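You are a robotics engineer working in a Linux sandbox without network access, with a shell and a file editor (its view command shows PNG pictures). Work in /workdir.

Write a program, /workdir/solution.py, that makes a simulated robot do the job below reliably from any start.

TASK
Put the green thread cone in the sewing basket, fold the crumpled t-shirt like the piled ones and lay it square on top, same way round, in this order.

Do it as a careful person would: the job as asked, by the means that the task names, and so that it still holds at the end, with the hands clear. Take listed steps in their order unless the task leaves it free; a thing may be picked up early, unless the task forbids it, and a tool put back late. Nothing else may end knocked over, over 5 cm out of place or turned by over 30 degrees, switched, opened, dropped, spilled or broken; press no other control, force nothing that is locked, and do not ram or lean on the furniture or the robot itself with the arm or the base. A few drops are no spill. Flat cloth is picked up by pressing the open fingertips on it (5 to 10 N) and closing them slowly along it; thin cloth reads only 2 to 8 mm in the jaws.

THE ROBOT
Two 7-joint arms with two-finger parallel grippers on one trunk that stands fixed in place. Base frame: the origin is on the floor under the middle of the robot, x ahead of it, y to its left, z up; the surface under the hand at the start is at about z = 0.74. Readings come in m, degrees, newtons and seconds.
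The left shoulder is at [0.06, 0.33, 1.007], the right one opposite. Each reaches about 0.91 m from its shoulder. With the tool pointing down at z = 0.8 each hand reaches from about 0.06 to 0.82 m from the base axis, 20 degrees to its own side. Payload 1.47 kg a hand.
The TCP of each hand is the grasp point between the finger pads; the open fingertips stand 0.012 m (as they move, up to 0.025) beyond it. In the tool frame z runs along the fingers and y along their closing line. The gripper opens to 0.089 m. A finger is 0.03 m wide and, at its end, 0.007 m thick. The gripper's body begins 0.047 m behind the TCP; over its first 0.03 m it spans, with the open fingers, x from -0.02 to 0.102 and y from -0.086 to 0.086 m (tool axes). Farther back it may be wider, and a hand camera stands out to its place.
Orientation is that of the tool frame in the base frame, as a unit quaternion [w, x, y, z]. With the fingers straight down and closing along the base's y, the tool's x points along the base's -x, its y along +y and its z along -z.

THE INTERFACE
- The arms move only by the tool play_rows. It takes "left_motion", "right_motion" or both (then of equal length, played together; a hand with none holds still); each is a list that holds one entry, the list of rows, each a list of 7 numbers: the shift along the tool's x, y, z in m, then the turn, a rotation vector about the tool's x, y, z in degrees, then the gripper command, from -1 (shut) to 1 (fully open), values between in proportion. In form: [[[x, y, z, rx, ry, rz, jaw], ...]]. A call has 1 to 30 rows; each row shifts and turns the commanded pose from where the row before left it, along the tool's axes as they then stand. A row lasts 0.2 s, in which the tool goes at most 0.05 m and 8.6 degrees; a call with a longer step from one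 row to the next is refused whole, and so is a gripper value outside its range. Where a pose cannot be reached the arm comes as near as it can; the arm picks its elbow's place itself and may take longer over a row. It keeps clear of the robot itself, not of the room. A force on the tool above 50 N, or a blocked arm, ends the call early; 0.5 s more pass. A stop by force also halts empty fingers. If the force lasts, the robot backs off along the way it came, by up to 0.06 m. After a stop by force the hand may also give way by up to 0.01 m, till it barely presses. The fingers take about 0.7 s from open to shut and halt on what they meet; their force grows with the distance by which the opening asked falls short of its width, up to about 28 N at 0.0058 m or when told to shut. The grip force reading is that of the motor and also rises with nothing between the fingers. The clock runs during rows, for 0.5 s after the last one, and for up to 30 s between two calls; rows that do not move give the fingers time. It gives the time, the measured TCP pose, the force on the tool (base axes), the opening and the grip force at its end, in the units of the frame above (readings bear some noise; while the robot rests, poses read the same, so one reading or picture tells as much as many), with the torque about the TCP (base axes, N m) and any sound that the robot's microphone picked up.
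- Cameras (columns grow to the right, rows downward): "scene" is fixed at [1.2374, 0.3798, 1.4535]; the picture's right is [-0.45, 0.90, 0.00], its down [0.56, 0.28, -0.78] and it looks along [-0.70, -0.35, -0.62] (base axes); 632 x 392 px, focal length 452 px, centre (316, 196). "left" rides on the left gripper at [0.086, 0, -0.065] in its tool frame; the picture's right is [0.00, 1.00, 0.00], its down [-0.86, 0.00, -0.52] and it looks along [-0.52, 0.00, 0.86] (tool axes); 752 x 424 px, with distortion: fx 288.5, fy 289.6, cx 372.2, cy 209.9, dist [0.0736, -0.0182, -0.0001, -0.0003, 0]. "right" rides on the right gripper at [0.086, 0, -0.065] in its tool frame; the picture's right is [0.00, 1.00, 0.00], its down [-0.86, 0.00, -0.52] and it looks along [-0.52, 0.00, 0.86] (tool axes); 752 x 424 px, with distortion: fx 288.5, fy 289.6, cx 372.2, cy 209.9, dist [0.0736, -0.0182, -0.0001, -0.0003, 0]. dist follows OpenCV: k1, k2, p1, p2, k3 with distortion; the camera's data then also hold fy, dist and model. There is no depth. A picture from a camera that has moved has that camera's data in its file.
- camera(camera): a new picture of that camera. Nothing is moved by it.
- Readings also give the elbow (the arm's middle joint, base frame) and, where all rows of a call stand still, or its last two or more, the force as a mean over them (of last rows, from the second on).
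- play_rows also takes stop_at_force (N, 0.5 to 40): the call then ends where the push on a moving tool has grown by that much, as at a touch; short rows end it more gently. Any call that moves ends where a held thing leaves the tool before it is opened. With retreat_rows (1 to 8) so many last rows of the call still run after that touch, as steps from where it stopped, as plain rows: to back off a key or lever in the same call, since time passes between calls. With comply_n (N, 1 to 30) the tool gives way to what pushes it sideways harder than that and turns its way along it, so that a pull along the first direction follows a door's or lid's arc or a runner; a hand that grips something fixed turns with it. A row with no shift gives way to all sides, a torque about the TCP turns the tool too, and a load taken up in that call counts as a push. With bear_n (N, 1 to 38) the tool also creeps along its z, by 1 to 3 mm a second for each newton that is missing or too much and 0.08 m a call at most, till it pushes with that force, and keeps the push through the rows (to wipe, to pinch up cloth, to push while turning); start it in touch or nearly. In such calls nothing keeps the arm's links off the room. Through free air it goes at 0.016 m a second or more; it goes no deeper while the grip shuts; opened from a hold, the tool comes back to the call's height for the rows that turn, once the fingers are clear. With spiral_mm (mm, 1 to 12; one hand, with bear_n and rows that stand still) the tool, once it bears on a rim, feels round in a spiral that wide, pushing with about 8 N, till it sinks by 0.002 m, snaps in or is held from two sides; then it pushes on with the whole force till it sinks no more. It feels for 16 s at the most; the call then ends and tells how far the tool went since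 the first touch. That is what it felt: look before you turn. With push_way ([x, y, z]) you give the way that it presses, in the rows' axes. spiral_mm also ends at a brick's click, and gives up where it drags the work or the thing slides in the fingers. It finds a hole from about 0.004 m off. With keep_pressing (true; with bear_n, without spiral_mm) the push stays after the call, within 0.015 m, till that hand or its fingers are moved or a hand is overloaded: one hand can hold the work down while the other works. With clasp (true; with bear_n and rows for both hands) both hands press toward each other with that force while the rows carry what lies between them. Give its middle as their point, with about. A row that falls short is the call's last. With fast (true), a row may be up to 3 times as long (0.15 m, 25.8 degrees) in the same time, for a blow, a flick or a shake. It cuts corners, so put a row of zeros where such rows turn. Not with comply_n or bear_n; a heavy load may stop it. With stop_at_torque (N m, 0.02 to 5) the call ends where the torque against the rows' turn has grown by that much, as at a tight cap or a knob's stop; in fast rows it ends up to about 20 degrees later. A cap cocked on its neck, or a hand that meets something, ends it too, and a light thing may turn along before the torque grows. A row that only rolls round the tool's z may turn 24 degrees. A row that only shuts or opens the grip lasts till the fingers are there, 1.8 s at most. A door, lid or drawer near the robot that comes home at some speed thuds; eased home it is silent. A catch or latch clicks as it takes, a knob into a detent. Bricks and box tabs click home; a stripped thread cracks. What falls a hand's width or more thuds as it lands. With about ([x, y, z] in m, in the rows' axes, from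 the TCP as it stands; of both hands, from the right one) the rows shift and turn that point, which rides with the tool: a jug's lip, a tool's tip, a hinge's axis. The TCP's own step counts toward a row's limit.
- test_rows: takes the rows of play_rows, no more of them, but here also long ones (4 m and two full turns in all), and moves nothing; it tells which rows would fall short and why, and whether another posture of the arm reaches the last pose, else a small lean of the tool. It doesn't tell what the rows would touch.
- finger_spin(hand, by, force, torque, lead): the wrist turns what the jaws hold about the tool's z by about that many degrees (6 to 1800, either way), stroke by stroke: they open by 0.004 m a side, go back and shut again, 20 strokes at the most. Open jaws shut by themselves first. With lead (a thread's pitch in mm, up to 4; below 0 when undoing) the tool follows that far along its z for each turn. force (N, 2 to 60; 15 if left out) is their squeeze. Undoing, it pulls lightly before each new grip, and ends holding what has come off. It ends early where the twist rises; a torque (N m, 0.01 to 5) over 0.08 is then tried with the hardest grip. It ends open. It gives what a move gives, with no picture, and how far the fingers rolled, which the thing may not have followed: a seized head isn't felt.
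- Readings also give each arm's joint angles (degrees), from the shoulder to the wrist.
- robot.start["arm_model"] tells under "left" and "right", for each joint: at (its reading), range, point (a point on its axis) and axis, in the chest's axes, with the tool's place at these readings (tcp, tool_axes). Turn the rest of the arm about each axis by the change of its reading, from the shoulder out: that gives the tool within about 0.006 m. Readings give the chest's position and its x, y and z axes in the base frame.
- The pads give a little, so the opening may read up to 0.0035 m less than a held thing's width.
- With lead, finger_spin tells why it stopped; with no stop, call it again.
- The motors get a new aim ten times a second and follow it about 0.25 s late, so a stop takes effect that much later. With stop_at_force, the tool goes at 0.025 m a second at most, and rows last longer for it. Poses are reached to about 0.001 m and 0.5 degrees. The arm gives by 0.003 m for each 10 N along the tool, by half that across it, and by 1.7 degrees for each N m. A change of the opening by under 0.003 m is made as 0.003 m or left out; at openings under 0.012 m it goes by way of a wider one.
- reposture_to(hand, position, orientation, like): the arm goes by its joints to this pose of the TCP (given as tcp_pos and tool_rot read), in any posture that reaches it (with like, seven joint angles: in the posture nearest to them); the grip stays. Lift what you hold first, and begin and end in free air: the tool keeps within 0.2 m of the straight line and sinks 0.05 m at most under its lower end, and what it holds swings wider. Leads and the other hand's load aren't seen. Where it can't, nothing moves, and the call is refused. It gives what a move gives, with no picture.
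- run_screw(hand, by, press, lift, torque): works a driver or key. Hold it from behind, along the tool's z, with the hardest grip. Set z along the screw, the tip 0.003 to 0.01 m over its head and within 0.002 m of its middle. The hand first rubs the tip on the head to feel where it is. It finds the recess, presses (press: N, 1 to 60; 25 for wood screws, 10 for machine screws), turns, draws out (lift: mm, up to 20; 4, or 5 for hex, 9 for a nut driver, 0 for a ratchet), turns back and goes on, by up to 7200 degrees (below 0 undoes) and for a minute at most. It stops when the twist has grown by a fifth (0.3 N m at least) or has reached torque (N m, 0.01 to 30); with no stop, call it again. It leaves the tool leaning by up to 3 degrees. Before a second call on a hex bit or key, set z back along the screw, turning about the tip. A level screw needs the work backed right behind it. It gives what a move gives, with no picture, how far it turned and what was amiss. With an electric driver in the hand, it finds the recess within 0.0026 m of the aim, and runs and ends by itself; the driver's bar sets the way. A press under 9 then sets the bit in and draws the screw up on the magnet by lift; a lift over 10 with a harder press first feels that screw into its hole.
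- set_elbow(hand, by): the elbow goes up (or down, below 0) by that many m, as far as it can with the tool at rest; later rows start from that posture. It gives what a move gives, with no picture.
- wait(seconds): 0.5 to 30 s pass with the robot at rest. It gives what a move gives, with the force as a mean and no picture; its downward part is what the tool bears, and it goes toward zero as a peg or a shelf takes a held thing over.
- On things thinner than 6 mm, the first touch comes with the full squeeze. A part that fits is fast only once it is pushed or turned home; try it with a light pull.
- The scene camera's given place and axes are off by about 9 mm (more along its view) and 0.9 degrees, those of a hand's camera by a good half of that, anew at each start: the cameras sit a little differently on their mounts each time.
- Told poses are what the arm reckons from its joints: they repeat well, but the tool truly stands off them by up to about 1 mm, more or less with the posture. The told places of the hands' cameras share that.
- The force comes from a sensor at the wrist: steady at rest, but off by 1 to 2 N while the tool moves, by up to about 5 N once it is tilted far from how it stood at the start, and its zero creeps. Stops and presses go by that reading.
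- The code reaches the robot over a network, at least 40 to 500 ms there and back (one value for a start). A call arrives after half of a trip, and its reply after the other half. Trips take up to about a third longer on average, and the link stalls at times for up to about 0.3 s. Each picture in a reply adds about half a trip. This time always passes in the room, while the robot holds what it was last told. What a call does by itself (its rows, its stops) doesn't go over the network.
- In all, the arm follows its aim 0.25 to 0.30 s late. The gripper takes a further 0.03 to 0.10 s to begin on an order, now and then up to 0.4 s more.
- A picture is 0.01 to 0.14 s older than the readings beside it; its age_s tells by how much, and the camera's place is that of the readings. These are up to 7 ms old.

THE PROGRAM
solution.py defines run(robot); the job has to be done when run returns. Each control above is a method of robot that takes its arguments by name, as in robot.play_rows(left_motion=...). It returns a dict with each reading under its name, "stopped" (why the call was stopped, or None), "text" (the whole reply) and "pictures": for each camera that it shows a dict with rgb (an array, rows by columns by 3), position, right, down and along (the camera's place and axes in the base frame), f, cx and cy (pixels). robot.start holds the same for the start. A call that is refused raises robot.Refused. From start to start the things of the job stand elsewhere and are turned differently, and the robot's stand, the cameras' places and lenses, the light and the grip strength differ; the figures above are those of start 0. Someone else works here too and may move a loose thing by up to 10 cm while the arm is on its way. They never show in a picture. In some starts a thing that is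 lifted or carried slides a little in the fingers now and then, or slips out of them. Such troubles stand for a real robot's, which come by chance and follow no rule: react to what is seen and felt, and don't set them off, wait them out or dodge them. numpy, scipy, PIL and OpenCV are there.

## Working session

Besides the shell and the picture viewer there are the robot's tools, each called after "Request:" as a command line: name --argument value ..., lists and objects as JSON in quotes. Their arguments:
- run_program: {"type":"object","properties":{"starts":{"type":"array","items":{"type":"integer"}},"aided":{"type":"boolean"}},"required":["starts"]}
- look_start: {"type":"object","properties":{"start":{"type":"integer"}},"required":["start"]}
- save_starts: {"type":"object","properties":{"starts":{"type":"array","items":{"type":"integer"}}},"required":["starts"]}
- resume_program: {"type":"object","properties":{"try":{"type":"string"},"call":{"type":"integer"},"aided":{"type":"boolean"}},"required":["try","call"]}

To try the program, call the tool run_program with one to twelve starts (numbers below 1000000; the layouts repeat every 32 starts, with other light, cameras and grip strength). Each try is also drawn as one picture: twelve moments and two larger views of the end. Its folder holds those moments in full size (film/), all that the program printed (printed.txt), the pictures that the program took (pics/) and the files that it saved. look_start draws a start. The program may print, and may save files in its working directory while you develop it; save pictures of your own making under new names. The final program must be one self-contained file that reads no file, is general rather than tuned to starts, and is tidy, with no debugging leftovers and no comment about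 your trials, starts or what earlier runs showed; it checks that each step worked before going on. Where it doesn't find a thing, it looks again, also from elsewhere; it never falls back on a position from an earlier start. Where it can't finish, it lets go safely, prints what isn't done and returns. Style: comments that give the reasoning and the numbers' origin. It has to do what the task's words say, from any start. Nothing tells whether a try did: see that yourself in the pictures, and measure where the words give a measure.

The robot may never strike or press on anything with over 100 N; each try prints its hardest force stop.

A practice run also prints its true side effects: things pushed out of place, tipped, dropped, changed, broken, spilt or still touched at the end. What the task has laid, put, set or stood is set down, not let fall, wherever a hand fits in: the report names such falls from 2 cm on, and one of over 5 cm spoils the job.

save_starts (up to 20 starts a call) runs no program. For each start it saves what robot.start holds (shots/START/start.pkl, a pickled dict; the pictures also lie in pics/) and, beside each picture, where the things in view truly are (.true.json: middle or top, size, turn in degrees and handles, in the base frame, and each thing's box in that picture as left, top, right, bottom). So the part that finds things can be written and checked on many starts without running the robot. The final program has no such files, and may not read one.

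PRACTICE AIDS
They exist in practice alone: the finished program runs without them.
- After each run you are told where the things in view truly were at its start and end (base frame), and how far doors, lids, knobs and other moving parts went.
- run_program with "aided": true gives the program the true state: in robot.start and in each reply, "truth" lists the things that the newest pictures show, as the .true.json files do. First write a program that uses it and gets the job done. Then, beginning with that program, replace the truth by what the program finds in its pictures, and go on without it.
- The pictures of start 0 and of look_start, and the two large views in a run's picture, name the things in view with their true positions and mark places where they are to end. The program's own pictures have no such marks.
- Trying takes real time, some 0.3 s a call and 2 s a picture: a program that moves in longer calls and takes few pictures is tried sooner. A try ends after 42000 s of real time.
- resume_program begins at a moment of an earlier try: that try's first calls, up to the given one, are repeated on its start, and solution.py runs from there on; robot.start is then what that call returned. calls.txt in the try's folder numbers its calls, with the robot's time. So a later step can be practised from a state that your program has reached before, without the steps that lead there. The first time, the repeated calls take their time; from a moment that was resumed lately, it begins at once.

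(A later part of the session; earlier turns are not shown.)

```bash
cd /workdir; cat src/d_bench.py
```

```text
# ------------------------------------------------------------- the workplace

BASKET_HEIGHT, CONE_HEIGHT = 0.05, 0.086      # as the cameras measure them
# The ray, in the tool's axes, through the middle of that part of a hand camera's
# picture which the open fingers leave free (rows 0 to 268), and the camera's place.
FREE_RAY, CAMERA = unit((-0.325, 0.0, 0.98)), np.array([0.086, 0.0, -0.065])


def nearer_hand(xy):
    return "left" if xy[1] > 0.1 else "right"


class Pile:
    def __init__(self, centre, up, length, width, dot):
        self.centre, self.up, self.length, self.width, self.dot = centre, up, length, width, dot
        self.outline = rectangle(centre, up, length, width)


class Bench:
    """Knows where things are, and moves the hands among them."""

    def __init__(self, robot):
        self.arms = Arms(robot)
        self.fix = {hand: np.zeros(6) for hand in HANDS}
        self.table = 0.74                     # until a hand has felt it
        self.pile_level = self.table + 0.035  # of the pile's print, until the camera has measured it
        self.pile = self.basket = None
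        self.edge = 0.3
        self.centre = np.array([0.55, 0.0])   # of the free room between basket and pile

    @property
    def pile_top(self):
        """The pile's rounded edges and its collar stand a little higher than its print."""
        return self.pile_level + 0.008

    # ---- moving

    def obstacles(self):
        """Outlines with the height of their tops."""
        found = [(self.pile.outline, self.pile_top)] if self.pile else []
        if self.basket is not None:
            found += [(self.basket, self.table + BASKET_HEIGHT),
                      (rectangle(middle(self.basket), direction(0), 0.07, 0.07), self.table + CONE_HEIGHT + 0.01)]
        return found

    def clear(self, s):
        """Whether the hand keeps off table, pile and basket in this pose."""
        points = hand_points(s)
        if points[4:, 2].min() < self.table + 0.02:
            return False
        for outline, top in self.obstacles():
            for i, p in enumerate(points):
                margin = 0.001 if i < 4 else 0.008
                if p[2] < top + margin - 0.006 and depth_in(outline, p) > -margin:
                    return False
        return True

    def rest(self, hand):
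        """A pose beside the work, out of the other arm's way and out of its camera's."""
        y = SIDE[hand] * max(0.3, SIDE[hand] * self.centre[1] + 0.37)
        return pose((0.42, y), self.table + 0.3, 180.0 + 25 * SIDE[hand], gap=OPEN)

    def go_alone(self, hand, goal):
        """Take one hand to a pose, and the other to rest: farther out than usual if the first needs the room."""
        other, busy = OTHER[hand], arm_balls(hand, goal)
        aside = self.rest(other)
        for _ in range(4):
            if gap_between(busy, arm_balls(other, aside)) < 0.08:
                aside[XY] += (-0.02, 0.05 * SIDE[other])
        self.go(**{hand: goal, other: aside})

    def routes(self, goals):
        """Ways to the goals over the things on the table: both hands at once, one after the other, or by way of rest."""
        def raised(poses):
            return {h: within_reach(h, changed(s, z=max(s[Z], self.table + 0.15))) for h, s in poses.items()}

        start, above = raised({h: self.arms.at[h] for h in goals}), raised(goals)
        resting = {h: self.rest(h) for h in goals}
        for before in ([start], [start, resting]):
            for first in (None, *goals):
                halfway = [{**before[-1], first: above[first]}] if first else []
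                yield {h: [poses[h] for poses in before + halfway + [above, goals]] for h in goals}

    def go(self, **goals):
        """Take empty hands to poses."""
        arms = self.arms
        for attempt in range(2):
            for paths in self.routes(goals):
                if arms.feasible(**paths):
                    arms.move(**paths)
                    return
            if attempt == 0:
                # Long moves can wind an arm up; it is unwound at its resting place.
                arms.move(**{h: path[:1] for h, path in paths.items()})
                for hand in HANDS:
                    if not arms.holds(hand):
                        arms.reset(hand, self.rest(hand))
        raise Trouble("no way for the %s hand" % " and the ".join(goals))

    def grips(self, hand, xy, way, gap, z=None, slack=45):
        """Poses that pinch at xy, closing along way or up to slack degrees off it, each with a cost; the best first.

        The hand leans only about its closing line, so that both fingertips touch."""
        found = []
        for twist in range(-slack, slack + 1, 15):
            for yaw in yaws_closing_along(hand, xy, direction(heading(way) + twist)):
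                for lean in (-20, -10, 0, 10, 20, 30, 40):
                    camera = -direction(yaw)
                    s = pose(xy + camera * 0.012 * np.clip(lean / 20, -1, 1), 0.0, yaw, lean * camera, gap)
                    s[Z] = (self.table if z is None else z) + 0.001 + 0.8 * finger_drop(s)
                    cost = abs(twist) + 0.8 * abs(lean) + 0.15 * yaw_strain(hand, s) - 8 * SIDE[hand] * camera[1]
                    if reachable(hand, s) and yaw_strain(hand, s) < 150:
                        found.append((cost, s))
        return [(cost, s) for cost, s in sorted(found, key=lambda option: option[0]) if self.clear(s)]

    def grip_pair(self, options):
        """The best two grips that leave the arms room, also when lifted: their cost and the poses, or None."""
        def entry(hand, cost, s):
            return cost, s, arm_balls(hand, s), arm_balls(hand, within_reach(hand, changed(s, z=self.table + 0.15)))

        left, right = ([entry(hand, *option) for option in options[hand][:50]] for hand in HANDS)
        for a, b in sorted(itertools.product(left, right), key=lambda pair: pair[0][0] + pair[1][0]):
            if gap_between(a[2], b[2]) > 0.025 and gap_between(a[3], b[3]) > 0.02:
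                return a[0] + b[0], {"left": a[1], "right": b[1]}
        return None

    def press(self, **goals):
        """Lower hands the last bit on to the cloth; one that meets a thick layer stays on top of it."""
        arms = self.arms
        while goals and arms.move(touch=12.0, **{h: [s] for h, s in goals.items()}):
            del goals[max(goals, key=lambda h: arms.force(h)[2])]

    def pinch(self, inward=None, **grips):
        """Press the open fingertips on the cloth and shut them.

        With inward (a way for each hand) the hand moves so that the finger on that side stays where it is."""
        arms = self.arms
        self.go(**{h: changed(s, z=s[Z] + 0.02) for h, s in grips.items()})
        self.press(**grips)
        paths = {}
        for hand in grips:
            s = arms.at[hand]
            closing = axes(s)[:2, 1]
            shift = closing * np.sign(closing @ inward[hand]) * (s[GAP] / 2 - 0.002) if inward else np.zeros(2)
            paths[hand] = [changed(s, xy=s[XY] + shift * k, gap=s[GAP] * (1 - k)) for k in (0.25, 0.5, 0.75, 1, 1)]
        arms.move(**{h: path if inward else path[-1:] for h, path in paths.items()})
        if not all(arms.holds(hand) for hand in grips):
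            raise Trouble("a hand missed the cloth")

    def release(self, *hands):
        """Open a little and draw the fingers straight out of the cloth."""
        paths = {}
        for hand in hands:
            s = changed(self.arms.at[hand], gap=0.03)
            out = within_reach(hand, backed(s, 0.05))
            paths[hand] = [s, out, within_reach(hand, changed(out, z=out[Z] + 0.06))]
        self.arms.move(step=0.03, **paths)

    def let_go(self):
        """After a mishap: put down what the hands hold, and take them to their resting places."""
        arms = self.arms
        for hand in HANDS:
            try:
                if arms.holds(hand):
                    s = arms.at[hand]
                    xy = np.clip(s[XY], self.centre - (0.1, 0.1), self.centre + (0.02, 0.1))
                    if s[Z] > self.table + 0.06:
                        arms.move(**{hand: [within_reach(hand, changed(s, xy=xy, z=self.table + 0.13, lean=(0, 0)))]})
                        arms.move(touch=5.0, **{hand: [changed(arms.at[hand], z=self.table + 0.02)]})
                s = changed(arms.at[hand], gap=max(arms.width(hand) + 0.02, 0.03))
                s[GAP] = min(s[GAP], OPEN)
                arms.move(**{hand: [s, s, within_reach(hand, changed(s, z=max(s[Z], self.table + 0.15)))]})
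                arms.reset(hand, self.rest(hand))
            except (Trouble, arms.robot.Refused):
                continue

    # ---- looking

    def view(self, hand):
        return View(self.arms.picture(hand), self.fix[hand])

    def look_pose(self, hand, xy, distance):
        """A pose that has a place in the middle of the camera's free view, as near straight down as the arm reaches."""
        out = unit(xy - SHOULDER[hand][:2])
        for extra in (0, 4, -4, 8, -8, 12, -12, 16, -16, 20, -20, 25, -25, 30, -30, 40):
            s = pose((0, 0), 0, 180.0, np.array([18.0, 0.0]) + extra * out, OPEN)
            s[:3] = np.r_[xy, self.table] - axes(s) @ (distance * FREE_RAY + CAMERA - (0, 0, TIP))
            if SPAN_MIN + 0.05 < span(hand, s) < SPAN_MAX - 0.02:
                return s
        raise Trouble("the %s camera can't be brought over a place" % hand)

    def look(self, hand, xy, distance=0.6):
        goal = self.look_pose(hand, np.asarray(xy), distance)
        if self.arms.holds(OTHER[hand]):
            self.go(**{hand: goal})
        else:
            self.go_alone(hand, goal)
        return self.view(hand)

    def see_basket(self, view):
        """Update the basket's outline, if the picture shows all of it: its rim is a full rectangle."""
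        for outline in patches(view.map(self.table + BASKET_HEIGHT), BLUE, 0.012):
            centre, way, length, width = box_around(outline)
            if 0.16 < length < 0.24 and 0.12 < width < 0.2 and view.shows(outline, self.table + BASKET_HEIGHT):
                self.basket = rectangle(centre, way, length, width)
                return True
        return False

    def see_pile(self, view):
        """Update the pile: a yellow rectangle with the print's red dot in its middle and green words under that."""
        rgb = view.map(self.pile_level)
        for outline in patches(rgb, YELLOW, 0.03):
            centre, way, length, width = box_around(outline)
            dot = mark_on(rgb, outline, RED, 15)
            if (dot is not None and dist(dot, centre) < 0.04 and length < 0.3
                    and area(outline) > 0.82 * length * width and view.shows(outline, self.pile_level)):
                words = words_on(rgb, outline)
                if abs(way @ unit(dot - words)) < 0.7:
                    way, length, width = perp(way), width, length
                self.pile = Pile(centre, way * np.sign(way @ (dot - words)), length, width, dot)
                return True
        return False

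    def cloth_in(self, view, height=0.005):
        """The largest piece of yellow on the table that is not the pile, or None."""
        z = self.table + height
        rgb = view.map(z)
        rgb[:max(0, int(to_cell((self.edge - 0.06, 0))[1]))] = 0
        corners = [np.r_[p, level] for p in self.pile.outline for level in (self.table, self.pile_top)]
        hidden = cv2.convexHull(view.places(view.pixels(corners), z).astype(np.float32))[:, 0]
        rgb[morph(filled(hidden), cv2.MORPH_DILATE, 0.004)] = 0
        near = [o for o in patches(rgb, YELLOW, 0.004) if dist(middle(o), self.centre) < 0.45]
        return Cloth(near[0], mark_on(rgb, near[0], RED, 15)) if near else None

    def look_at_cloth(self, xy=None, distance=0.64, height=0.005):
        """Look at the shirt; again, and from farther off, if a part of it is out of the picture."""
        xy = self.centre if xy is None else xy
        for attempt in range(3):
            view = self.look("right", xy, min(distance + 0.05 * attempt, 0.72))
            cloth = self.cloth_in(view, height)
            if cloth and (attempt == 2 or view.shows(cloth.outline, self.table + height)):
                return cloth
            xy = (cloth.outline.min(0) + cloth.outline.max(0)) / 2 if cloth else self.centre - (0.1 * attempt, 0.1)
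        raise Trouble("the shirt is not to be seen")

    # ---- getting to know the place

    def survey(self):
        """Find basket, pile and the table's near edge, and the free room between them."""
        arms = self.arms
        for hand in HANDS:
            arms.reset(hand, pose((0.45, 0.26 * SIDE[hand] - 0.04), self.table + 0.46, 180.0, (22, 0)))
        for hand, see, y in (("left", self.see_basket, 0.38), ("right", self.see_pile, -0.4)):
            for place in ((0.55, y), (0.7, y), (0.4, y), (0.55, y / 2), (0.55, 1.4 * y)):
                self.go(**{hand: self.look_pose(hand, np.array(place), 0.68)})
                if see(self.view(hand)):
                    break
            else:
                raise Trouble("the %s is not to be seen" % ("basket" if hand == "left" else "pile"))
        self.centre[1] = (self.basket[:, 1].min() + self.pile.outline[:, 1].max()) / 2
        self.calibrate()
        view = self.look("right", (0.45, self.centre[1]), 0.64)
        self.edge = near_edge(view.map(self.table), (0.55, self.centre[1]))
        self.centre[0] = self.hem_line() + LENGTH / 2

    def hem_line(self):
        """The x where the flat shirt begins: on the table, and not so near that the arms are cramped."""
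        return max(self.edge + 0.02, 0.34)

    def calibrate(self):
        """Find how the right camera sits on its mount, and the pile's height, from views of the pile's red dot."""
        dot = np.r_[self.pile.dot, self.pile_level]
        facing = 180.0 + heading(dot[:2] - SHOULDER["right"][:2])
        seen = []
        for turn, height, aside in ((0, 0.36, 0.12), (-80, 0.34, 0.0), (-80, 0.13, 0.0), (0, 0.13, 0.0),
                                    (80, 0.13, 0.0), (80, 0.34, 0.0), (0, 0.36, -0.12)):
            s = pose(dot[:2] + aside * direction(facing - 90), dot[2] + height, facing + turn, gap=OPEN)
            self.go(right=within_reach("right", s))
            view = View(self.arms.picture("right"))
            pixel = view.spot(RED, dot, 0.04)
            if pixel is not None:
                seen.append((view, pixel))

        def misses(x):
            for view, _ in seen:
                view.mount(x[:6])
            # In units of the errors to expect: half a pixel; 5 mm and 0.01 rad on the mount; 0.02 m for the dot.
            return np.r_[np.ravel([view.pixels(x[6:]) - pixel for view, pixel in seen]) / 0.5,
                         x[:3] / 0.005, x[3:6] / 0.01, (x[6:] - dot) / 0.02]

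        if len(seen) >= 4:
            x = least_squares(misses, np.r_[np.zeros(6), dot], loss="soft_l1", x_scale=0.01).x
            self.fix["right"], self.pile_level = x[:6], x[8]
        self.see_pile(self.look("right", self.pile.centre, 0.45))
```

```bash
cd /workdir; cat src/f_spread.py src/g_fold.py
```

```text
# ------------------------------------------------------- spreading the shirt

FIRST_HAND, TAILS = "right", 1


class Hold:
    """Two corners to lift the shirt by, and how far it hangs under them."""

    def __init__(self, kind, corners, drop, widest, left_first=None):
        self.kind, self.corners, self.drop, self.widest = kind, corners, drop, widest
        self.left_first = left_first      # whether the first corner is meant for the left hand; None: either


class Spreader:
    """Brings the shirt to lie flat and face down, its hem toward the robot."""

    def __init__(self, bench):
        self.bench, self.arms, self.tries = bench, bench.arms, 0

    def corner_grips(self, hand, corner, way):
        return self.bench.grips(hand, corner.xy + 0.022 * corner.inward, way, 0.04, slack=90)

    def take_corner(self, hand, corners):
        """Pinch the first of these corners that the hand can get at."""
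        other = arm_balls(OTHER[hand], self.arms.at[OTHER[hand]])
        for corner in corners:
            for _, grip in self.corner_grips(hand, corner, direction(0)):
                if gap_between(arm_balls(hand, grip), other) > 0.03:
                    return self.bench.pinch(**{hand: grip})
        raise Trouble("no corner of the shirt is within reach")

    def shake_out(self, cloth):
        """Hung from one point, the shirt ends below in a true corner: trail that on the table and take it."""
        bench, arms, hand = self.bench, self.arms, FIRST_HAND
        bench.go(**{h: bench.rest(h) for h in HANDS})
        self.take_corner(hand, sorted(cloth.corners, key=lambda c: c.share))
        x, y = np.clip(bench.edge + 0.18, 0.45, 0.58), bench.centre[1]
        for turn in range(TAILS):
            side, other = SIDE[hand], OTHER[hand]
            if turn:
                bench.release(other)
                bench.go(**{other: bench.rest(other)})
            yaw = 180.0 + 75 * side
            # The shirt is 0.48 m at its longest.
            path = [changed(arms.at[hand], z=bench.table + 0.15),
                    pose((x, y - 0.1 * side), bench.table + 0.51, yaw, (20, -25 * side)),
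                    pose((x, y + 0.22 * side), bench.table + 0.17, yaw, (10, -15 * side))]
            arms.move(**{hand: [within_reach(hand, s) for s in path]})
            tail = bench.cloth_in(bench.look(other, (x, y - 0.12 * side), 0.42))
            if tail is None:
                raise Trouble("the shirt's tail is not to be seen")
            self.take_corner(other, sorted(tail.corners, key=lambda c: side * c.xy[1] + 0.1 * c.share)[:2])
            hand = other
        self.lay(0.33, 0.48)

    def holds(self, cloth, fit):
        """Ways to lift the shirt, the most promising first."""
        found = []
        if fit.score(fit.frame) > 0.58:
            face_up = fit.face_up()
            # Laid face down with its hem near, the shirt has its left side (+1) in the left hand.
            left_first = None if face_up is None else not face_up
            for kind, mark, drop in (("hem", HEM, LENGTH), ("sleeves", SLEEVE, SLEEVE[0] + 0.02)):
                found.append(Hold(kind, [fit.corner(mark, 1), fit.corner(mark, -1)], drop, 2 * mark[1], left_first))
            found += [Hold("side", [fit.corner(HEM, side), fit.corner(SLEEVE, side)], 0.42, 0.33) for side in (1, -1)]
        pairs = [pair for pair in itertools.combinations(cloth.corners, 2) if dist(pair[0].xy, pair[1].xy) > 0.27]
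        pairs.sort(key=lambda pair: 0.3 * (pair[0].share + pair[1].share) - dist(pair[0].xy, pair[1].xy))
        found += [Hold("corners", pair, 0.33, 0.48) for pair in pairs]
        return [hold for hold in found if None not in hold.corners]

    def grips_for(self, left, right):
        way = perp(left.xy - right.xy)
        if unit(left.xy - right.xy)[1] < -0.25:      # the arms would cross
            return None
        return self.bench.grip_pair({"left": self.corner_grips("left", left, way),
                                     "right": self.corner_grips("right", right, way)})

    def take(self, hold):
        """Pinch both corners. Returns whether each is in the hand that it is meant for; None if out of reach."""
        options = []
        for first in (True, False):
            pair = self.grips_for(*(hold.corners if first else hold.corners[::-1]))
            if pair:
                options.append((hold.left_first not in (None, first), pair[0], pair[1]))
        if not options:
            return None
        swapped, _, grips = min(options, key=lambda option: option[:2])
        self.bench.pinch(**grips)
        return not swapped

    def poses(self, xy, height, half, yaws, lean, angle=0.0):
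        """Both hands either side of a point."""
        across = direction(angle + 90)
        found = {}
        for hand in HANDS:
            out = SIDE[hand] * across
            s = within_reach(hand, pose(xy + half * out, self.bench.table + height, yaws[hand] + angle,
                                        lean * direction(angle) - (12 if half < 0.13 else 3) * out))
            plain = 180.0 + azimuth(hand, s)
            s[YAW] = np.clip(s[YAW], plain - 140, plain + 140)
            while not self.bench.clear(s):
                s[Z] += 0.005
            found[hand] = s
        return found

    def through(self, *stations, **options):
        return self.arms.move(**{hand: [poses[hand] for poses in stations] for hand in HANDS}, **options)

    def lift(self):
        """Raise both hands off the table; returns half their distance and their yaws for a square lay."""
        at = self.arms.at
        line = at["left"][:3] - at["right"][:3]
        angle, half = wrap(heading(line) - 90.0), max(0.46 * np.linalg.norm(line), 0.09)
        yaws = {hand: at[hand][YAW] - angle for hand in HANDS}
        top = max(self.bench.table + 0.13, *(at[hand][Z] for hand in HANDS))
        stations = [{hand: within_reach(hand, changed(at[hand], xy=at[hand][XY] - 0.04 * SIDE[hand] * line[:2], z=top))
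                     for hand in HANDS}]
        if abs(angle) > 45:
            # With one hand behind the other, they come side by side before they go higher.
            stations.append(self.poses(at["right"][XY] + line[:2] / 2, 0.16, half, yaws, 0, 35 * np.sign(angle)))
        self.through(*stations, step=0.035)
        return half, yaws

    def lay(self, drop, widest):
        """Hang the shirt between the hands, draw it taut, and trail it on to the table toward the robot."""
        bench, arms = self.bench, self.arms
        half, yaws = self.lift()
        near, y = bench.hem_line() + 0.02, bench.centre[1]
        far = near + drop + 0.01
        while any(far_out(h, np.array([far, y + SIDE[h] * half]), bench.table + drop + 0.02) for h in HANDS):
            far -= 0.01
        high = self.poses(np.array([far, y]), drop + 0.02, half, yaws, 15)
        between = (arms.at["left"][XY] + arms.at["right"][XY]) / 2
        self.through(self.poses((between + 2 * np.array([far, y])) / 3, drop, half, yaws, 15), high)
        # Slack cloth pulls with under 1 N; taut, the force rises at once.
        self.through({h: changed(s, xy=(far, y + SIDE[h] * max(widest / 2, half))) for h, s in high.items()},
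                     step=0.005, touch=2.5)
        if not all(arms.holds(hand) for hand in HANDS):
            raise Trouble("the shirt slipped out of a hand")
        half = dist(arms.at["left"][XY], arms.at["right"][XY]) / 2 - 0.004
        self.through(*(self.poses(np.array([near + k * (far - near), y]), height, half, yaws, 25)
                       for k, height in ((0.55, 0.55 * drop), (0.08, 0.045), (0.0, 0.018))), step=0.035)
        bench.release(*HANDS)

    def change_hands(self):
        """Turn the shirt about: put the hem down pointing at the robot, and take each corner with the other hand."""
        bench = self.bench
        half, yaws = self.lift()
        side = -1.0 if bench.centre[1] > 0 else 1.0      # the hem goes to the side nearer to the robot's middle
        end = np.array([bench.hem_line() + 0.03 + half, bench.centre[1] + 0.1 * side])
        start = end - (0, 0.2 * side)
        angle = -80.0 * side
        self.through(self.poses(start, 0.3, half, yaws, 0, angle / 2), self.poses(start, 0.28, half, yaws, 0, angle),
                     self.poses(end, 0.02, half, yaws, 0, angle))
        put = {hand: self.arms.at[hand][XY].copy() for hand in HANDS}
        bench.release(*HANDS)
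        cloth = bench.look_at_cloth()
        corners = [cloth.corner_near(put[hand], 0.06) for hand in ("right", "left")]
        if None in corners or not self.take(Hold("hem", corners, LENGTH, 2 * HEM[1], True)):
            raise Trouble("the hem could not be taken the other way round")

    def is_flat(self, fit):
        self.tries += fit.face_up() is False and abs(wrap(fit.frame.angle)) < 25
        return (fit.face_up() is False and fit.matched > (1.15 if self.tries < 2 else 0.8) and abs(wrap(fit.frame.angle)) < 25
                and all(fit.corner(mark, side, 0.04 if self.tries < 2 else 0.1) for mark in (HEM, SLEEVE) for side in (1, -1)))

    def run(self):
        bench = self.bench
        for _ in range(8):
            try:
                cloth = bench.look_at_cloth()
                fit = Fit(cloth)
                if self.is_flat(fit):
                    return fit
                for hold in self.holds(cloth, fit):
                    as_meant = self.take(hold)
                    if as_meant is not None:
                        if hold.kind == "hem" and not as_meant:
                            self.change_hands()
                        self.lay(hold.drop, hold.widest)
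                        break
                else:
                    self.shake_out(cloth)
            except Trouble:
                bench.let_go()
        raise Trouble("the shirt could not be spread out")


# --------------------------------------------------------- folding and piling

SIDE_MODE, FIXED, END_LEAN, SCOOP, BITE = "sleeve", True, 25, 45, 0.035


class Folder:
    def __init__(self, bench, fit):
        self.bench, self.arms, self.fit, self.frame = bench, bench.arms, fit, fit.frame

    def fold_over(self, inward, crease, height, **points):
        """Pinch the cloth's edge at points and carry them over a crease (a place on it) to their mirror images."""
        bench, arms, gap = self.bench, self.arms, 0.04
        options = {h: bench.grips(h, p - inward * (gap / 2 if FIXED else 0.008), inward, gap, slack=30) for h, p in points.items()}
        if len(points) == 2:
            grips = (bench.grip_pair(options) or (0, None))[1]
        else:
            grips = {h: o[0][1] for h, o in options.items() if o}
            bench.go(**{OTHER[h]: bench.rest(OTHER[h]) for h in points})
        if not grips:
            raise Trouble("an edge of the shirt is out of reach")
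        bench.pinch(inward={h: inward for h in grips} if FIXED else None, **grips)
        paths = {}
        for hand, point in points.items():
            s, radius = arms.at[hand], (crease - point) @ inward
            paths[hand] = []
            for k in np.linspace(0, 1, 7)[1:]:
                xy = s[XY] + inward * radius * (1 - np.cos(np.pi * k))
                z = s[Z] + 0.8 * radius * np.sin(np.pi * k) + height * k
                paths[hand].append(within_reach(hand, changed(s, xy=xy, z=z, lean=s[LEAN] - END_LEAN * k * inward)))
        if arms.apart(**paths) < 0.0:
            raise Trouble("the arms would meet")
        arms.move(step=0.025, **paths)
        bench.release(*grips)

    def fold_side(self, side):
        frame, bench = self.frame, self.bench
        inward, crease = -side * frame.left, frame.place((0, side * bench.pile.width / 2))
        hem = self.fit.corner(HEM, side, 0.1).xy + 0.027 * inward + 0.018 * frame.up
        sleeve = self.fit.corner(SLEEVE, side, 0.1).xy + 0.027 * inward - 0.008 * frame.up
        own = "left" if side > 0 else "right"
        if SIDE_MODE == "both":
            near = own if abs(bench.centre[1]) < 0.1 or side * bench.centre[1] < 0 else OTHER[own]
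            self.fold_over(inward, crease, 0.015, **{near: hem, OTHER[near]: sleeve})
        else:
            for point, height in ((sleeve, 0.018), (hem, 0.012))[::1 if SIDE_MODE == "sleeve" else -1]:
                self.fold_over(inward, crease, height, **{own: point})
                bench.look_at_cloth(frame.place((0.2, 0)), 0.55)

    def fold_across(self):
        frame, bench = self.frame, self.bench
        crease = frame.place((LENGTH - bench.pile.length, 0))
        self.fold_over(frame.up, crease, 0.022, **{h: frame.place((0.03, SIDE[h] * 0.062)) for h in HANDS})

    def pile_up(self):
        bench, arms, up = self.bench, self.arms, self.frame.up
        bench.see_pile(bench.look("right", bench.pile.centre, 0.45))
        cloth = bench.look_at_cloth(self.frame.place((0.28, 0)), 0.45, 0.012)
        local = self.frame.local(cloth.outline)
        across = np.mean(np.percentile(local[:, 1], [3, 97]))
        end = self.frame.place((np.percentile(local[:, 0], 3), across))
        pile = bench.pile

        def scoop(low_finger, z, way, yaw, lean, gap):
            """The pose that has the tip of the lower finger's pad at a place."""
            s = pose(low_finger, z + 0.001, yaw, lean * way, gap)
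            s[XY] += way * gap / 2 * np.cos(np.radians(lean))
            s[Z] += finger_drop(s)
            return s

        yaw = 270.0 + heading(up)
        if SCOOP:
            lean = next(l for l in range(SCOOP, -30, -5) if span("right", scoop(end - 0.02 * up, bench.table, up, yaw, l, 0.06)) > 0.19)
            bench.go(right=changed(scoop(end - 0.02 * up, bench.table + 0.03, up, yaw, lean, 0.06)), left=bench.rest("left"))
            arms.move(step=0.015, right=[scoop(end - 0.02 * up, bench.table, up, yaw, lean, 0.06)]
                      + [scoop(end + (BITE - 0.01) * up, bench.table, up, yaw, lean, gap) for gap in (0.06, 0.045, 0.03, 0.018, 0.008)])
            arms.move(right=[changed(arms.at["right"], gap=0.0)])
        else:
            bench.pinch(inward={"right": up}, right=pose(end + (BITE - 0.0275) * up, bench.table + 0.003, yaw, gap=0.055))
        bench.view("right")
        if not arms.holds("right"):
            raise Trouble("the hand missed the folded shirt")
        s, length, top = arms.at["right"], pile.length - BITE + 0.01, bench.pile_top
        near = pile.centre - pile.up * (pile.length / 2 - BITE + 0.01)
        turned = 90.0 + heading(pile.up)
        hang = top + length + 0.02
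        path = [changed(s, xy=s[XY] + 0.03 * up, z=s[Z] + 0.07), changed(s, xy=s[XY] + 0.11 * up, z=s[Z] + 0.19, lean=(0, 0)),
                changed(s, xy=s[XY] + 0.13 * up, z=hang, lean=(0, 0)),
                pose((s[XY] + 0.13 * up + pile.centre) / 2, hang, turned)]
        final = next(l for l in range(45, -45, -5) if span("right", pose(near - 0.03 * pile.up, top + 0.02, turned, l * pile.up)) > 0.19)
        path += [pose(near + pile.up * (length + 0.015), hang, turned, 10 * pile.up)]
        arms.move(step=0.035, right=[within_reach("right", p) for p in path])
        arms.picture("scene")
        last = pose(near, top + 0.018, turned, final * pile.up, 0.03)
        path = [pose(near + pile.up * (0.5 * length + 0.02), top + 0.5 * length + 0.01, turned, 0.7 * final * pile.up),
                pose(near + pile.up * 0.025, last[Z] + 0.012, turned, final * pile.up), changed(last, gap=0.0)]
        arms.move(step=0.025, right=[within_reach("right", path[0])] + path[1:])
        arms.picture("scene")
        out = changed(last, xy=last[XY] - 0.03 * pile.up, z=last[Z] + 0.03)
        arms.move(step=0.02, right=[last, last, last, out, within_reach("right", changed(out, z=out[Z] + 0.08))])
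        bench.look("right", pile.centre, 0.45)

    def run(self):
        for side in (1, -1):
            self.fold_side(side)
        self.bench.look_at_cloth(self.frame.place((0.2, 0)), 0.55)
        self.fold_across()
        self.pile_up()


def run(robot):
    bench = Bench(robot)
    try:
        bench.survey()
        ConeJob(bench).run()
        Folder(bench, Spreader(bench).run()).run()
    except Trouble as trouble:
        print("Not done:", trouble)
    bench.let_go()
```

```bash
cd /workdir; cat src/e_cone.py; cat dev/aid.py dev/variants.py dev/build.sh dev/mock.py dev/seq.py dev/show.py dev/f1.py; ls runs | tail -30
```

```text
# ------------------------------------------------------------------ the cone

class ConeJob:
    def __init__(self, bench):
        self.bench, self.arms = bench, bench.arms

    def see(self, view):
        """Place of the cone in a picture, and its way if it looks long from there; or None."""
        bench, z = self.bench, self.bench.table + 0.035
        for blob in sorted(view.blobs(GREEN, 40), key=len, reverse=True):
            places = view.places(blob, z)
            centre, way, length, width = box_around(places)
            # Seen from above it is 0.048 m across, from the side 0.07 m long; walls and lettering are neither.
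            if 0.025 < width < 0.075 and length < 0.17 and bench.edge - 0.03 < centre[0] < bench.edge + 0.7:
                return places.mean(0), way if length > 1.35 * width else None
        return None

    def find(self):
        """Search the table, then look straight down on the cone: only a lying one looks long from there."""
        bench = self.bench
        for shift in ((-0.08, -0.1), (0.0, 0.3), (0.0, -0.4), (0.2, 0.0), (-0.2, 0.0)):
            place = bench.centre + shift
            found = self.see(bench.look(nearer_hand(place), place, 0.66))
            for _ in range(3):
                if found is None:
                    break
                place = found[0]
                found = self.see(bench.look(nearer_hand(place), place, 0.36))
                if found and dist(found[0], place) < 0.025:
                    return found
        raise Trouble("the thread cone is not to be seen")

    def grips(self, hand, xy, way):
        """Grips round the middle of a standing cone or across a lying one, with the fingers clear of the shirt."""
        bench = self.bench
        if way is not None:
            options = bench.grips(hand, xy, perp(way), 0.075, bench.table + 0.004, slack=0)
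        else:
            options = bench.grips(hand, xy, perp(xy - SHOULDER[hand][:2]), 0.075, bench.table + 0.022, slack=90)

        def on_shirt(s):
            return self.shirt is not None and max(depth_in(self.shirt.outline, p) for p in hand_points(s)[:4]) > -0.005

        return sorted((s for _, s in options if np.linalg.norm(s[LEAN]) <= 30), key=on_shirt)

    def setting_down(self, hand, grip, xy, goal):
        """The grip carried from xy to a goal. It may turn about the vertical only, so the cone stays upright."""
        options = []
        for turn in range(-120, 121, 15):
            frame = Frame(goal, turn)
            s = changed(grip, xy=frame.place(grip[XY] - xy), yaw=grip[YAW] + turn, lean=frame.turned(grip[LEAN]))
            if all(reachable(hand, changed(s, z=s[Z] + lift)) for lift in (0.0, 0.09)) and yaw_strain(hand, s) < 140:
                options.append(s)
        return min(options, key=lambda s: yaw_strain(hand, s), default=None)

    def plan(self, xy, way):
        """Hand, grip and goal: the basket if one hand reaches both, else a free place that both hands reach."""
        bench = self.bench
        goals = [middle(bench.basket)]
        between = [np.array([x, y]) for x in np.arange(bench.edge + 0.06, 0.62, 0.02) for y in np.arange(-0.2, 0.3, 0.02)]
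        things = [outline for outline, _ in bench.obstacles()] + ([self.shirt.outline] if self.shirt else [])
        between = [p for p in between if max(depth_in(outline, p) for outline in things) < -0.055]
        goals += sorted(between, key=lambda p: max(dist(p, SHOULDER[h][:2]) for h in HANDS))[:5]
        for goal in goals:
            for hand in HANDS:
                for grip in self.grips(hand, xy, way)[:6]:
                    high = changed(grip, z=grip[Z] + 0.09)
                    if reachable(hand, high) and self.setting_down(hand, grip, xy, goal) is not None:
                        return hand, grip, goal
        raise Trouble("the thread cone is out of reach")

    def carry(self, xy, way):
        bench, arms = self.bench, self.arms
        hand, grip, goal = self.plan(xy, way)
        into_basket = depth_in(bench.basket, goal) > 0
        # 0.09 m takes the fingertips over the cone, and the cone's foot over the heap and the basket's rim.
        above = changed(grip, z=grip[Z] + 0.09)
        bench.go_alone(hand, above)
        found = self.see(bench.view(hand))
        if found is None or dist(found[0], xy) > 0.022:
            raise Trouble("the thread cone has moved")
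        arms.move(step=0.03, **{hand: [changed(grip, z=grip[Z] + 0.07)]})
        if arms.move(touch=8.0, **{hand: [grip]}):
            raise Trouble("the fingers met something on their way down")
        arms.move(**{hand: [changed(grip, gap=0.0)]})
        if arms.width(hand) < 0.015:
            raise Trouble("the hand missed the thread cone")
        down = self.setting_down(hand, changed(grip, gap=0.0), xy, goal)
        arms.move(step=0.03, **{hand: [changed(above, gap=0.0), changed(down, z=above[Z])]})
        if into_basket:
            self.follow_basket(hand, down)
            down = changed(down, xy=arms.at[hand][XY])
        if arms.width(hand) < 0.015:
            raise Trouble("the thread cone slipped out of the fingers")
        arms.move(step=0.02, **{hand: [changed(down, z=down[Z] + 0.03)]})
        arms.move(touch=3.0, **{hand: [changed(down, z=down[Z] - 0.012)]})
        loose = changed(arms.at[hand], gap=arms.width(hand) + 0.025)
        arms.move(step=0.03, **{hand: [loose] * 3 + [changed(loose, z=above[Z] + 0.01)]})

    def follow_basket(self, hand, down):
        """From above the basket: see that it is still there, and go after it if it isn't."""
        bench, was = self.bench, middle(self.bench.basket)
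        view = bench.view(hand)
        blobs = view.blobs(BLUE, 300)
        if blobs:
            seen = box_around(view.places(np.vstack(blobs), bench.table + BASKET_HEIGHT))[0]
            # The fingers hide its near part, which shifts what is seen of it by up to 0.03 m.
            if dist(seen, was) > 0.035:
                bench.basket = bench.basket + seen - was
                self.arms.move(step=0.03, **{hand: [changed(self.arms.at[hand], xy=down[XY] + seen - was)]})

    def run(self):
        bench = self.bench
        self.shirt = bench.look_at_cloth(height=0.02)
        for _ in range(8):
            try:
                xy, way = self.find()
                if depth_in(bench.basket, xy) > -0.1:
                    bench.see_basket(bench.look("left", middle(bench.basket), 0.5))
                if depth_in(bench.basket, xy) > 0.015:
                    return
                self.carry(xy, way)
            except Trouble:
                bench.let_go()
        raise Trouble("the thread cone is not in the basket")


# ---- development only
import pickle, time, sys
STARTS = {0: [0.4229, 0.1881, 1.0064], 1: [0.4008, 0.2316, 1.0875], 2: [0.4634, 0.3403, 1.0649], 3: [0.429, 0.1727, 1.0275], 4: [0.4471, 0.1191, 1.02], 5: [0.4415, 0.1383, 1.0484], 6: [0.3639, 0.1447, 1.1001], 7: [0.4097, 0.2157, 1.0776], 8: [0.3759, 0.2706, 1.0668], 9: [0.4031, 0.2278, 1.0805], 10: [0.4786, 0.3463, 1.0396], 11: [0.4926, 0.4005, 1.0634], 12: [0.4458, 0.1242, 1.0285], 13: [0.395, 0.2418, 1.1045], 14: [0.4441, 0.1297, 0.9952], 15: [0.4159, 0.2031, 1.0649], 16: [0.4027, 0.2282, 1.038], 17: [0.4164, 0.2017, 1.0438], 18: [0.446, 0.1243, 0.9993], 19: [0.5328, 0.0913, 1.0197], 20: [0.4339, 0.1612, 1.0258], 21: [0.4484, 0.1149, 1.0575], 22: [0.4597, 0.053, 1.0097], 23: [0.4797, 0.3523, 1.0806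], 24: [0.3678, 0.1334, 1.0809], 25: [0.4547, 0.0861, 1.0265], 26: [0.5057, 0.4333, 1.0519], 27: [0.4327, 0.3914, 1.0019], 28: [0.4342, 0.1582, 1.0634], 29: [0.3712, 0.2766, 1.0846], 30: [0.3953, 0.3588, 1.061], 31: [0.458, 0.4666, 1.1038]}
def which(robot):
    return min(STARTS, key=lambda s: np.linalg.norm(np.array(STARTS[s]) - robot.start['left_tcp_pos']))
_log = open('log.txt', 'a')
def log(*a):
    print(*a, file=_log, flush=True)
class Spy:
    def __init__(self, robot):
        self.r = robot; self.start = robot.start; self.Refused = robot.Refused; self.truth = robot.start.get('truth'); self.n = 0; self.k = 0
    def __getattr__(self, name):
        f = getattr(self.r, name)
        def call(**k):
            t0 = time.time(); self.n += 1
            try:
                r = f(**k)
            except self.r.Refused as e:
                log(self.n, name, 'REFUSED', e); raise
            if r.get('truth'): self.truth = r['truth']
            fr = sys._getframe(1)
            while fr.f_code.co_name in ('move', 'picture', 'feasible', 'reset', 'view', 'go', 'look', 'through', 'look_at_cloth', '<dictcomp>', '<listcomp>', '<genexpr>'): fr = fr.f_back
            tag = '%d %s %s:%d' % (self.n, name[:4], fr.f_code.co_name, fr.f_lineno)
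            if name == 'test_rows':
                'short' in r['text'] and log(tag, r['text'][:300].replace('\n', ' | '))
            elif name == 'camera':
                self.k += 1
                fn = '%03d_%s' % (self.n, fr.f_code.co_name)
                pickle.dump((r['pictures'][k['camera']], self.truth, {a: b for a, b in r.items() if a != 'pictures'}, state()), open(fn + '.pkl', 'wb'))
                log(tag, k['camera'], [(t['own_corners'], t['neck'], t['lies_open']) for t in self.truth or [] if t['name'] == 'yellow t-shirt'])
            else:
                hs = [h for h in HANDS if h + '_motion' in k or k.get('hand') == h]
                log(tag, 't=%.1f r=%.0f' % (r['time'], time.time() - t0), *['%s%s F%s w%.4f j%s' % (h[0], np.round(r[h + '_tcp_pos'], 3), np.round(r[h + '_force'], 1), r[h + '_gripper_width'], np.round(r[h + '_joint angles']).astype(int)) for h in hs],
                    *['\n   !! ' + l[:200] for l in r['text'].splitlines() if 'out of reach' in l or 'stopped' in l or 'sound' in l or 'heard' in l])
            return r
        return call
    def thing(self, name):
        return [t for t in self.truth if t['name'] == name]
    def corners(self):
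        return np.array(self.thing('yellow t-shirt')[0]['own_corners'])

BENCH = []
def state():
    if not BENCH: return None
    d = {k: v for k, v in BENCH[0].__dict__.items() if k != 'arms'}
    if d['pile']: d['pile'] = dict(d['pile'].__dict__)
    d['at'] = dict(BENCH[0].arms.at)
    return d
def _trouble(self, *a):
    Exception.__init__(self, *a); f = sys._getframe(1)
    log('   TROUBLE', *a, f.f_code.co_name, f.f_back.f_code.co_name, f.f_back.f_back.f_code.co_name)
Trouble.__init__ = _trouble
def _wrap(cls, name, after):
    f = getattr(cls, name)
    def g(self, *a, **k):
        r = f(self, *a, **k); after(self, r, *a, **k); return r
    setattr(cls, name, g)
_wrap(Bench, '__init__', lambda s, r, *a: BENCH.append(s))
_wrap(Bench, 'survey', lambda s, r: log('   SURVEY', {k: (np.round(v, 4).tolist() if not isinstance(v, dict) else {a: np.round(b, 4).tolist() for a, b in v.items()}) for k, v in state().items() if k != 'at'}))
_wrap(Fit, '__init__', lambda s, r, c: log('   FIT score %.2f matched %.2f out %.4f area %.3f angle %.0f face_up %s' % (s.score(s.frame), s.matched, s.outside, area(c.outline), wrap(s.frame.angle), s.face_up()), s.frame.origin.round(3)))
_wrap(Spreader, 'take', lambda s, r, h: log('   TAKE', h.kind, r, [c.xy.round(3) for c in h.corners]))
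_run = run
def run(robot):
    n = which(robot); globals().update(VARIANTS.get(n, {})); log('start', n, VARIANTS.get(n))
    _run(Spy(robot))

def _v(first, tails, mode, fixed, lean, scoop, bite):
    return dict(FIRST_HAND=first, TAILS=tails, SIDE_MODE=mode, FIXED=fixed, END_LEAN=lean, SCOOP=scoop, BITE=bite)
VARIANTS = {1: _v('right', 1, 'sleeve', True, 25, 45, 0.035), 7: _v('left', 1, 'hem', True, 25, 0, 0.035), 10: _v('right', 2, 'both', True, 0, 55, 0.04),
            13: _v('left', 2, 'both', True, 15, 30, 0.035), 4: _v('right', 1, 'sleeve', False, 0, 55, 0.04), 27: _v('left', 1, 'sleeve', True, 0, 45, 0.045),
            16: _v('right', 2, 'hem', False, 25, 30, 0.03), 3: _v('left', 2, 'both', False, 0, 45, 0.035), 22: _v('right', 1, 'sleeve', True, 25, 0, 0.045),
            26: _v('left', 1, 'sleeve', True, 25, 45, 0.035), 0: _v('right', 2, 'sleeve', True, 25, 55, 0.035), 21: _v('left', 2, 'hem', True, 25, 45, 0.035)}
cd /workdir && cat src/[a-g]_*.py dev/aid.py dev/variants.py $1 > solution.py
# crude stand-in for the robot: flat painted world, scripted shirt states
import sys,pickle,os,numpy as np,cv2
os.makedirs('/tmp/mock',exist_ok=True)
src=open('/workdir/solution.py').read(); os.chdir('/tmp/mock'); open('log.txt','w')
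G={'__name__':'s'}; exec(compile(src,'solution.py','exec'),G); globals().update({k:v for k,v in G.items() if k[0]!='_'})
n=int(sys.argv[1]); st=pickle.load(open(f'/workdir/shots/{n}/start.pkl','rb')); Lay=pickle.load(open('/workdir/dev/layouts.pkl','rb'))[n]
script=sys.argv[2].split(',') if len(sys.argv)>2 else ['diag','sleeves','flatup','inline','flat']
class Mock:
    class Refused(Exception): pass
    def __init__(s):
        s.start=st; s.p={h:np.array(st[h+'_tcp_pos'],float) for h in HANDS}; s.R={h:Rotation.from_quat(np.roll(st[h+'_tool_rot'],-1)).as_matrix() for h in HANDS}
        s.w={h:0.089 for h in HANDS}; s.t=0; s.cone=Lay['cone'].copy(); s.has=None; s.shape='heap'; s.k=0; s.shut={h:False for h in HANDS}; s.maxspan=0; s.mingap=1
    def reply(s,**k):
        d=dict(time=s.t,stopped=None,text='',pictures={})
        for h in HANDS:
            d.update({h+'_tcp_pos':s.p[h].tolist(),h+'_tool_rot':np.roll(Rotation.from_matrix(s.R[h]).as_quat(),1).tolist(),h+'_force':[0,0,0],h+'_gripper_width':max(s.w[h],0.04 if s.has==h else 0.003),h+'_joint angles':[0]*7})
        d.update(k); return d
    def test_rows(s,**k): return dict(text='every row is in reach')
    def reposture_to(s,hand,position,orientation,like):
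        s.p[hand]=np.array(position); s.R[hand]=Rotation.from_quat(np.roll(orientation,-1)).as_matrix(); s.t+=3; return s.reply()
    def play_rows(s,stop_at_force=None,**k):
        both=all(s.shut.values())
        for key,rows in k.items():
            h=key[:-7]; assert 1<=len(rows[0])<=30
            for r in rows[0]:
                assert np.linalg.norm(r[:3])<=0.05 and np.linalg.norm(r[3:6])<=8.6,r
                s.p[h]=s.p[h]+s.R[h]@r[:3]; s.R[h]=s.R[h]@Rotation.from_rotvec(np.radians(r[3:6])).as_matrix(); s.w[h]=(r[6]+1)/2*0.089
                q=Arms.measured(type('A',(),dict(reading=s.reply()))(),h,s.w[h]); sp=span(h,q)
                if sp>0.645 or sp<0.17: print('span',h,round(sp,3),q.round(2),sys._getframe(3).f_code.co_name)
                if hand_points(q)[:,2].min()<0.738 and not stop_at_force: print('table',h,q.round(3),sys._getframe(3).f_code.co_name)
                if s.w[h]<1e-6 and not s.shut[h]:
                    s.shut[h]=True
                    if dist(s.p[h][:2],s.cone)<0.03: s.has=h
                if s.w[h]>0.01 and s.shut[h]:
                    s.shut[h]=False
                    if s.has==h: s.has=None; s.cone=s.p[h][:2].copy()
        s.t+=0.2*len(rows[0])+0.6
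        if both and not any(s.shut.values()) and s.k<len(script): s.shape=script[s.k]; s.k+=1; s.put={h:s.p[h][:2].copy() for h in HANDS}
        return s.reply()
    def camera(s,camera):
        if camera=='scene': return s.reply(pictures={'scene':st['pictures']['scene']})
        b=G['BENCH'][0]; Y=(205,150,35); pic=dict(st['pictures'][camera]); R=s.R[camera]
        pic.update(position=s.p[camera]+R@CAMERA,right=R@[0,1,0],down=R@unit([-.86,0,-.52]),along=R@unit([-.52,0,.86]))
        v=View(pic); im=np.full((424,752,3),90,np.uint8)
        def poly(P,z,c):
            P=sampled(np.array(P),0.01)[0]; px=v.pixels(np.c_[P,np.full(len(P),z)]); px=px[px[:,0]>-999]
            if len(px)>2: cv2.fillPoly(im,[np.round(px*8).astype(np.int32)],c,shift=3)
        def disc(c,r): return [c+r*direction(a) for a in range(0,360,20)]
        e=Lay['edge']; im[:]=(210,200,180); poly([(e-0.4,-1),(e,-1),(e,1),(e-0.4,1)],0.74,(90,90,90))
        poly(rectangle(Lay['basket'],direction(Lay['byaw']),.14,.18),0.79,(30,110,190)); u=direction(np.clip(Lay['pyaw'],-35,35))
        poly(rectangle(Lay['pile'],u,.225,.185),0.782,Y); poly(disc(Lay['pile']-0.015*u,0.012),0.782,(220,60,40)); poly(rectangle(Lay['pile']-0.075*u,u,0.01,0.08),0.782,(150,140,50))
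        f=Frame((b.hem_line(),b.centre[1]),0); hold=[h for h in HANDS if s.shut[h] and s.has!=h]
        if hold and s.shape=='heap':
            p=s.p[hold[0]][:2]; poly(rectangle(p-(0,0.17*SIDE[hold[0]]),direction(90),0.34,0.06),0.745,Y)
        elif s.shape=='heap': poly(rectangle(Lay['heap'],direction(20),0.19,0.17),0.745,Y)
        elif s.shape=='diag':
            g=Frame(f.origin+(0.08,-0.15),55); poly(g.place([p for p in PATTERN if not (p[0]==0 and p[1]>0)]),0.745,Y); poly(disc(g.place(FLOWER),0.012),0.745,(220,60,40))
        elif s.shape=='sleeves': poly(Frame(f.origin+(0.3,0),180).place([p for p in PATTERN if p[0]<0.39]),0.745,Y)
        elif s.shape=='inline':
            a,c=s.put['left'],s.put['right']; d=np.array([0,np.sign(b.centre[1]-a[1])*0.2]); poly([a,c,(a+c)/2+d],0.745,Y)
        else:
            poly(f.place(PATTERN),0.745,Y)
            if s.shape=='flatup': poly(disc(f.place(FLOWER),0.012),0.745,(220,60,40))
        if not s.has: poly(disc(s.cone,0.022),0.775,(20,90,40))
        pic['rgb']=im; return dict(pictures={camera:pic})
m=Mock(); G['run'](m); print(n,'time %.0f'%m.t,'calls',len(open('log.txt').readlines()),[l.strip()[:90] for l in open('log.txt') if 'TROUBLE' in l or 'TAKE' in l][:12] if len(sys.argv)>3 else [l.strip()[8:90] for l in open('log.txt') if 'TROUBLE' in l][:4])
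# usage: seq.py run starts... [-s scale] [-f first_call] [-m maxcols]: one row per start of the cloth pictures as maps, with the grips that followed
import sys,pickle,glob,re,os
exec(''.join(open(f).read() for f in sorted(glob.glob('src/[a-d]_*.py'))))
a=sys.argv[1:]; opt=dict(s=0.62,f=0,m=9,n='run|shake|change|fold|pile|sprea|tidy|neat|check',w=0)
for k in list(opt):
    if '-'+k in a: i=a.index('-'+k); opt[k]=type(opt[k])(a[i+1]); del a[i:i+2]
rows=[]
for n in a[1:]:
    d=f'runs/{a[0]}_start{n}'; L=open(d+'/log.txt').read().splitlines(); ims=[]
    first=next((i for i,l in enumerate(L) if re.match(r'\s+FIT',l)),0)
    cams=[(i,l) for i,l in enumerate(L) if ' came ' in l and i>=first-1 and 'scene' not in l]
    for k,(i,l) in enumerate(cams):
        c=int(l.split()[0]); f=glob.glob(d+'/%03d_*.pkl'%c)[0]
        if c<opt['f'] or not re.search(opt['n'],f.split('/')[-1]): continue
        nxt=L[i+1:cams[k+1][0]] if k+1<len(cams) else L[i+1:]
        if len(nxt)==1 and k+1<len(cams) and nxt[0].split()[2].split(':')[0]==l.split()[2].split(':')[0] and 'run' in f: continue
        p=pickle.load(open(f,'rb')); st=p[3]; hand=l.split()[3]; m=View(p[0],st['fix'][hand]).map(0.746).copy()
        t=[t for t in p[1] or [] if t['name']=='yellow t-shirt']
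        if t:
            for j,q in enumerate(t[0]['own_corners']): cv2.circle(m,tuple(to_cell(q[:2]).astype(int)),4,(255,0,0) if j<2 else (0,0,255),-1)
        for x in nxt:
            if re.match(r'\d+ play pinch',x):
                for h,v in re.findall(r' ([lr])\[([^\]]*)\]',x): cv2.circle(m,tuple(to_cell(np.array(v.split(),float)[:2]).astype(int)),8,(0,0,0),2)
        cen=st['centre'] if 'pile' not in f else (st['centre']+st['pile']['centre'])/2
        cc=to_cell(cen).astype(int); m=np.pad(m,((200,200),(200,200),(0,0)))[cc[1]+65:cc[1]+325,cc[0]+50:cc[0]+350][::-1,::-1,::-1].copy()
        m=cv2.resize(m,None,fx=opt['s'],fy=opt['s'],interpolation=cv2.INTER_AREA)
        txt=['%s:%d '%(n,c)+' '.join(x.split()[2] for x in nxt if 'FIT' in x)+' '+' '.join(x.split()[1][:4]+x.split()[2][0] for x in nxt if 'TAKE' in x and 'None' not in x)]+[x.strip()[8:36] for x in nxt if 'TROUBLE' in x][:2]
        for j,x in enumerate(txt): cv2.putText(m,x,(2,11+12*j),0,0.38,(0,0,0) if j==0 else (0,0,200),1,cv2.LINE_AA)
        ims.append(m)
    ims=ims if opt['w'] else ims[:opt['m']]
    for i in range(0,len(ims),opt['m']): rows.append(np.hstack((ims[i:i+opt['m']]+[ims[0]*0]*opt['m'])[:opt['m']]))
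cv2.imwrite('dev/v.png',np.vstack(rows))
import sys,cv2,glob,numpy as np,pickle,os
# usage: show.py cols scale items...   item = png path or pkl path
cols=int(sys.argv[1]); sc=float(sys.argv[2]); ims=[]
for f in sys.argv[3:]:
    im=pickle.load(open(f,'rb'))[0]['rgb'][:,:,::-1].copy() if f.endswith('pkl') else cv2.imread(f)
    W,H=int(752*sc),int(424*sc)
    k=min(W/im.shape[1],H/im.shape[0]); im=cv2.resize(im,None,fx=k,fy=k,interpolation=cv2.INTER_AREA if k<1 else cv2.INTER_CUBIC)
    c=np.zeros((H,W,3),np.uint8); c[:im.shape[0],:im.shape[1]]=im[:H,:W]
    t=f.replace('runs/','').replace('/pics','').rsplit('.',1)[0]
    cv2.putText(c,t,(3,13),0,0.45,(0,0,0),3);cv2.putText(c,t,(3,13),0,0.45,(255,255,255),1); ims.append(c)
while len(ims)%cols: ims.append(np.zeros_like(ims[0]))
cv2.imwrite('/workdir/dev/v.png',np.vstack([np.hstack(ims[i:i+cols]) for i in range(0,len(ims),cols)]))
import sys,pickle,time,glob
exec(''.join(open('src/%s.py'%n).read() for n in ('a_core','b_see','c_shirt')))
ims=[]
files=sys.argv[1:] or [f for f in sorted(glob.glob('runs/008_start*/b_first.pkl'))+sorted(glob.glob('runs/007_start*/f2.pkl')) if '007_start23' not in f]
for f in files:
    p=pickle.load(open(f,'rb')); m=View(p[0]).map(0.745)
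    c=np.array([t for t in p[1] if t['name']=='yellow t-shirt'][0]['centre'][:2]); cc=to_cell(c).astype(int)
    o=max(patches(m,YELLOW,0.005),key=lambda o:depth_in(o,c))
    t=time.time(); cl=Cloth(o,mark_on(m,o,RED,15)); ft=Fit(cl); t=time.time()-t
    m=m.copy()
    P=to_cell(ft.frame.place(ft.points))
    for q,ok in zip(P,ft.on_edge): cv2.circle(m,tuple(q.astype(int)),1,(0,160,0) if ok else (255,0,0),-1)
    for k in cl.corners: cv2.circle(m,tuple(to_cell(k.xy+0.02*k.inward).astype(int)),4,(0,0,255) if k.share<0.33 else (0,200,255),1)
    m=np.pad(m,((200,200),(200,200),(0,0)))[cc[1]+50:cc[1]+350,cc[0]+30:cc[0]+370][::-1,::-1,::-1].copy()
    cv2.putText(m,f[5:-4]+' %.1fs'%t,(3,13),0,0.45,(0,0,0),1); cv2.putText(m,'m%.2f out%.4f s%.2f a%.3f d%.2f'%(ft.matched,ft.outside,ft.score(ft.frame),area(o),cl.spread()),(3,28),0,0.45,(0,0,0),1); ims.append(m)
while len(ims)%4: ims.append(ims[0]*0)
cv2.imwrite('dev/v2.png',np.vstack([np.hstack(ims[i:i+4]) for i in range(0,len(ims),4)]))
008_start7
008_start9
009_start0
009_start16
009_start22
009_start26
010_start0
010_start1
010_start10
010_start13
010_start16
010_start21
010_start22
010_start26
010_start27
010_start3
010_start4
010_start7
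011_start0
011_start1
011_start10
011_start13
011_start16
011_start21
011_start22
011_start26
011_start27
011_start3
011_start4
011_start7
```

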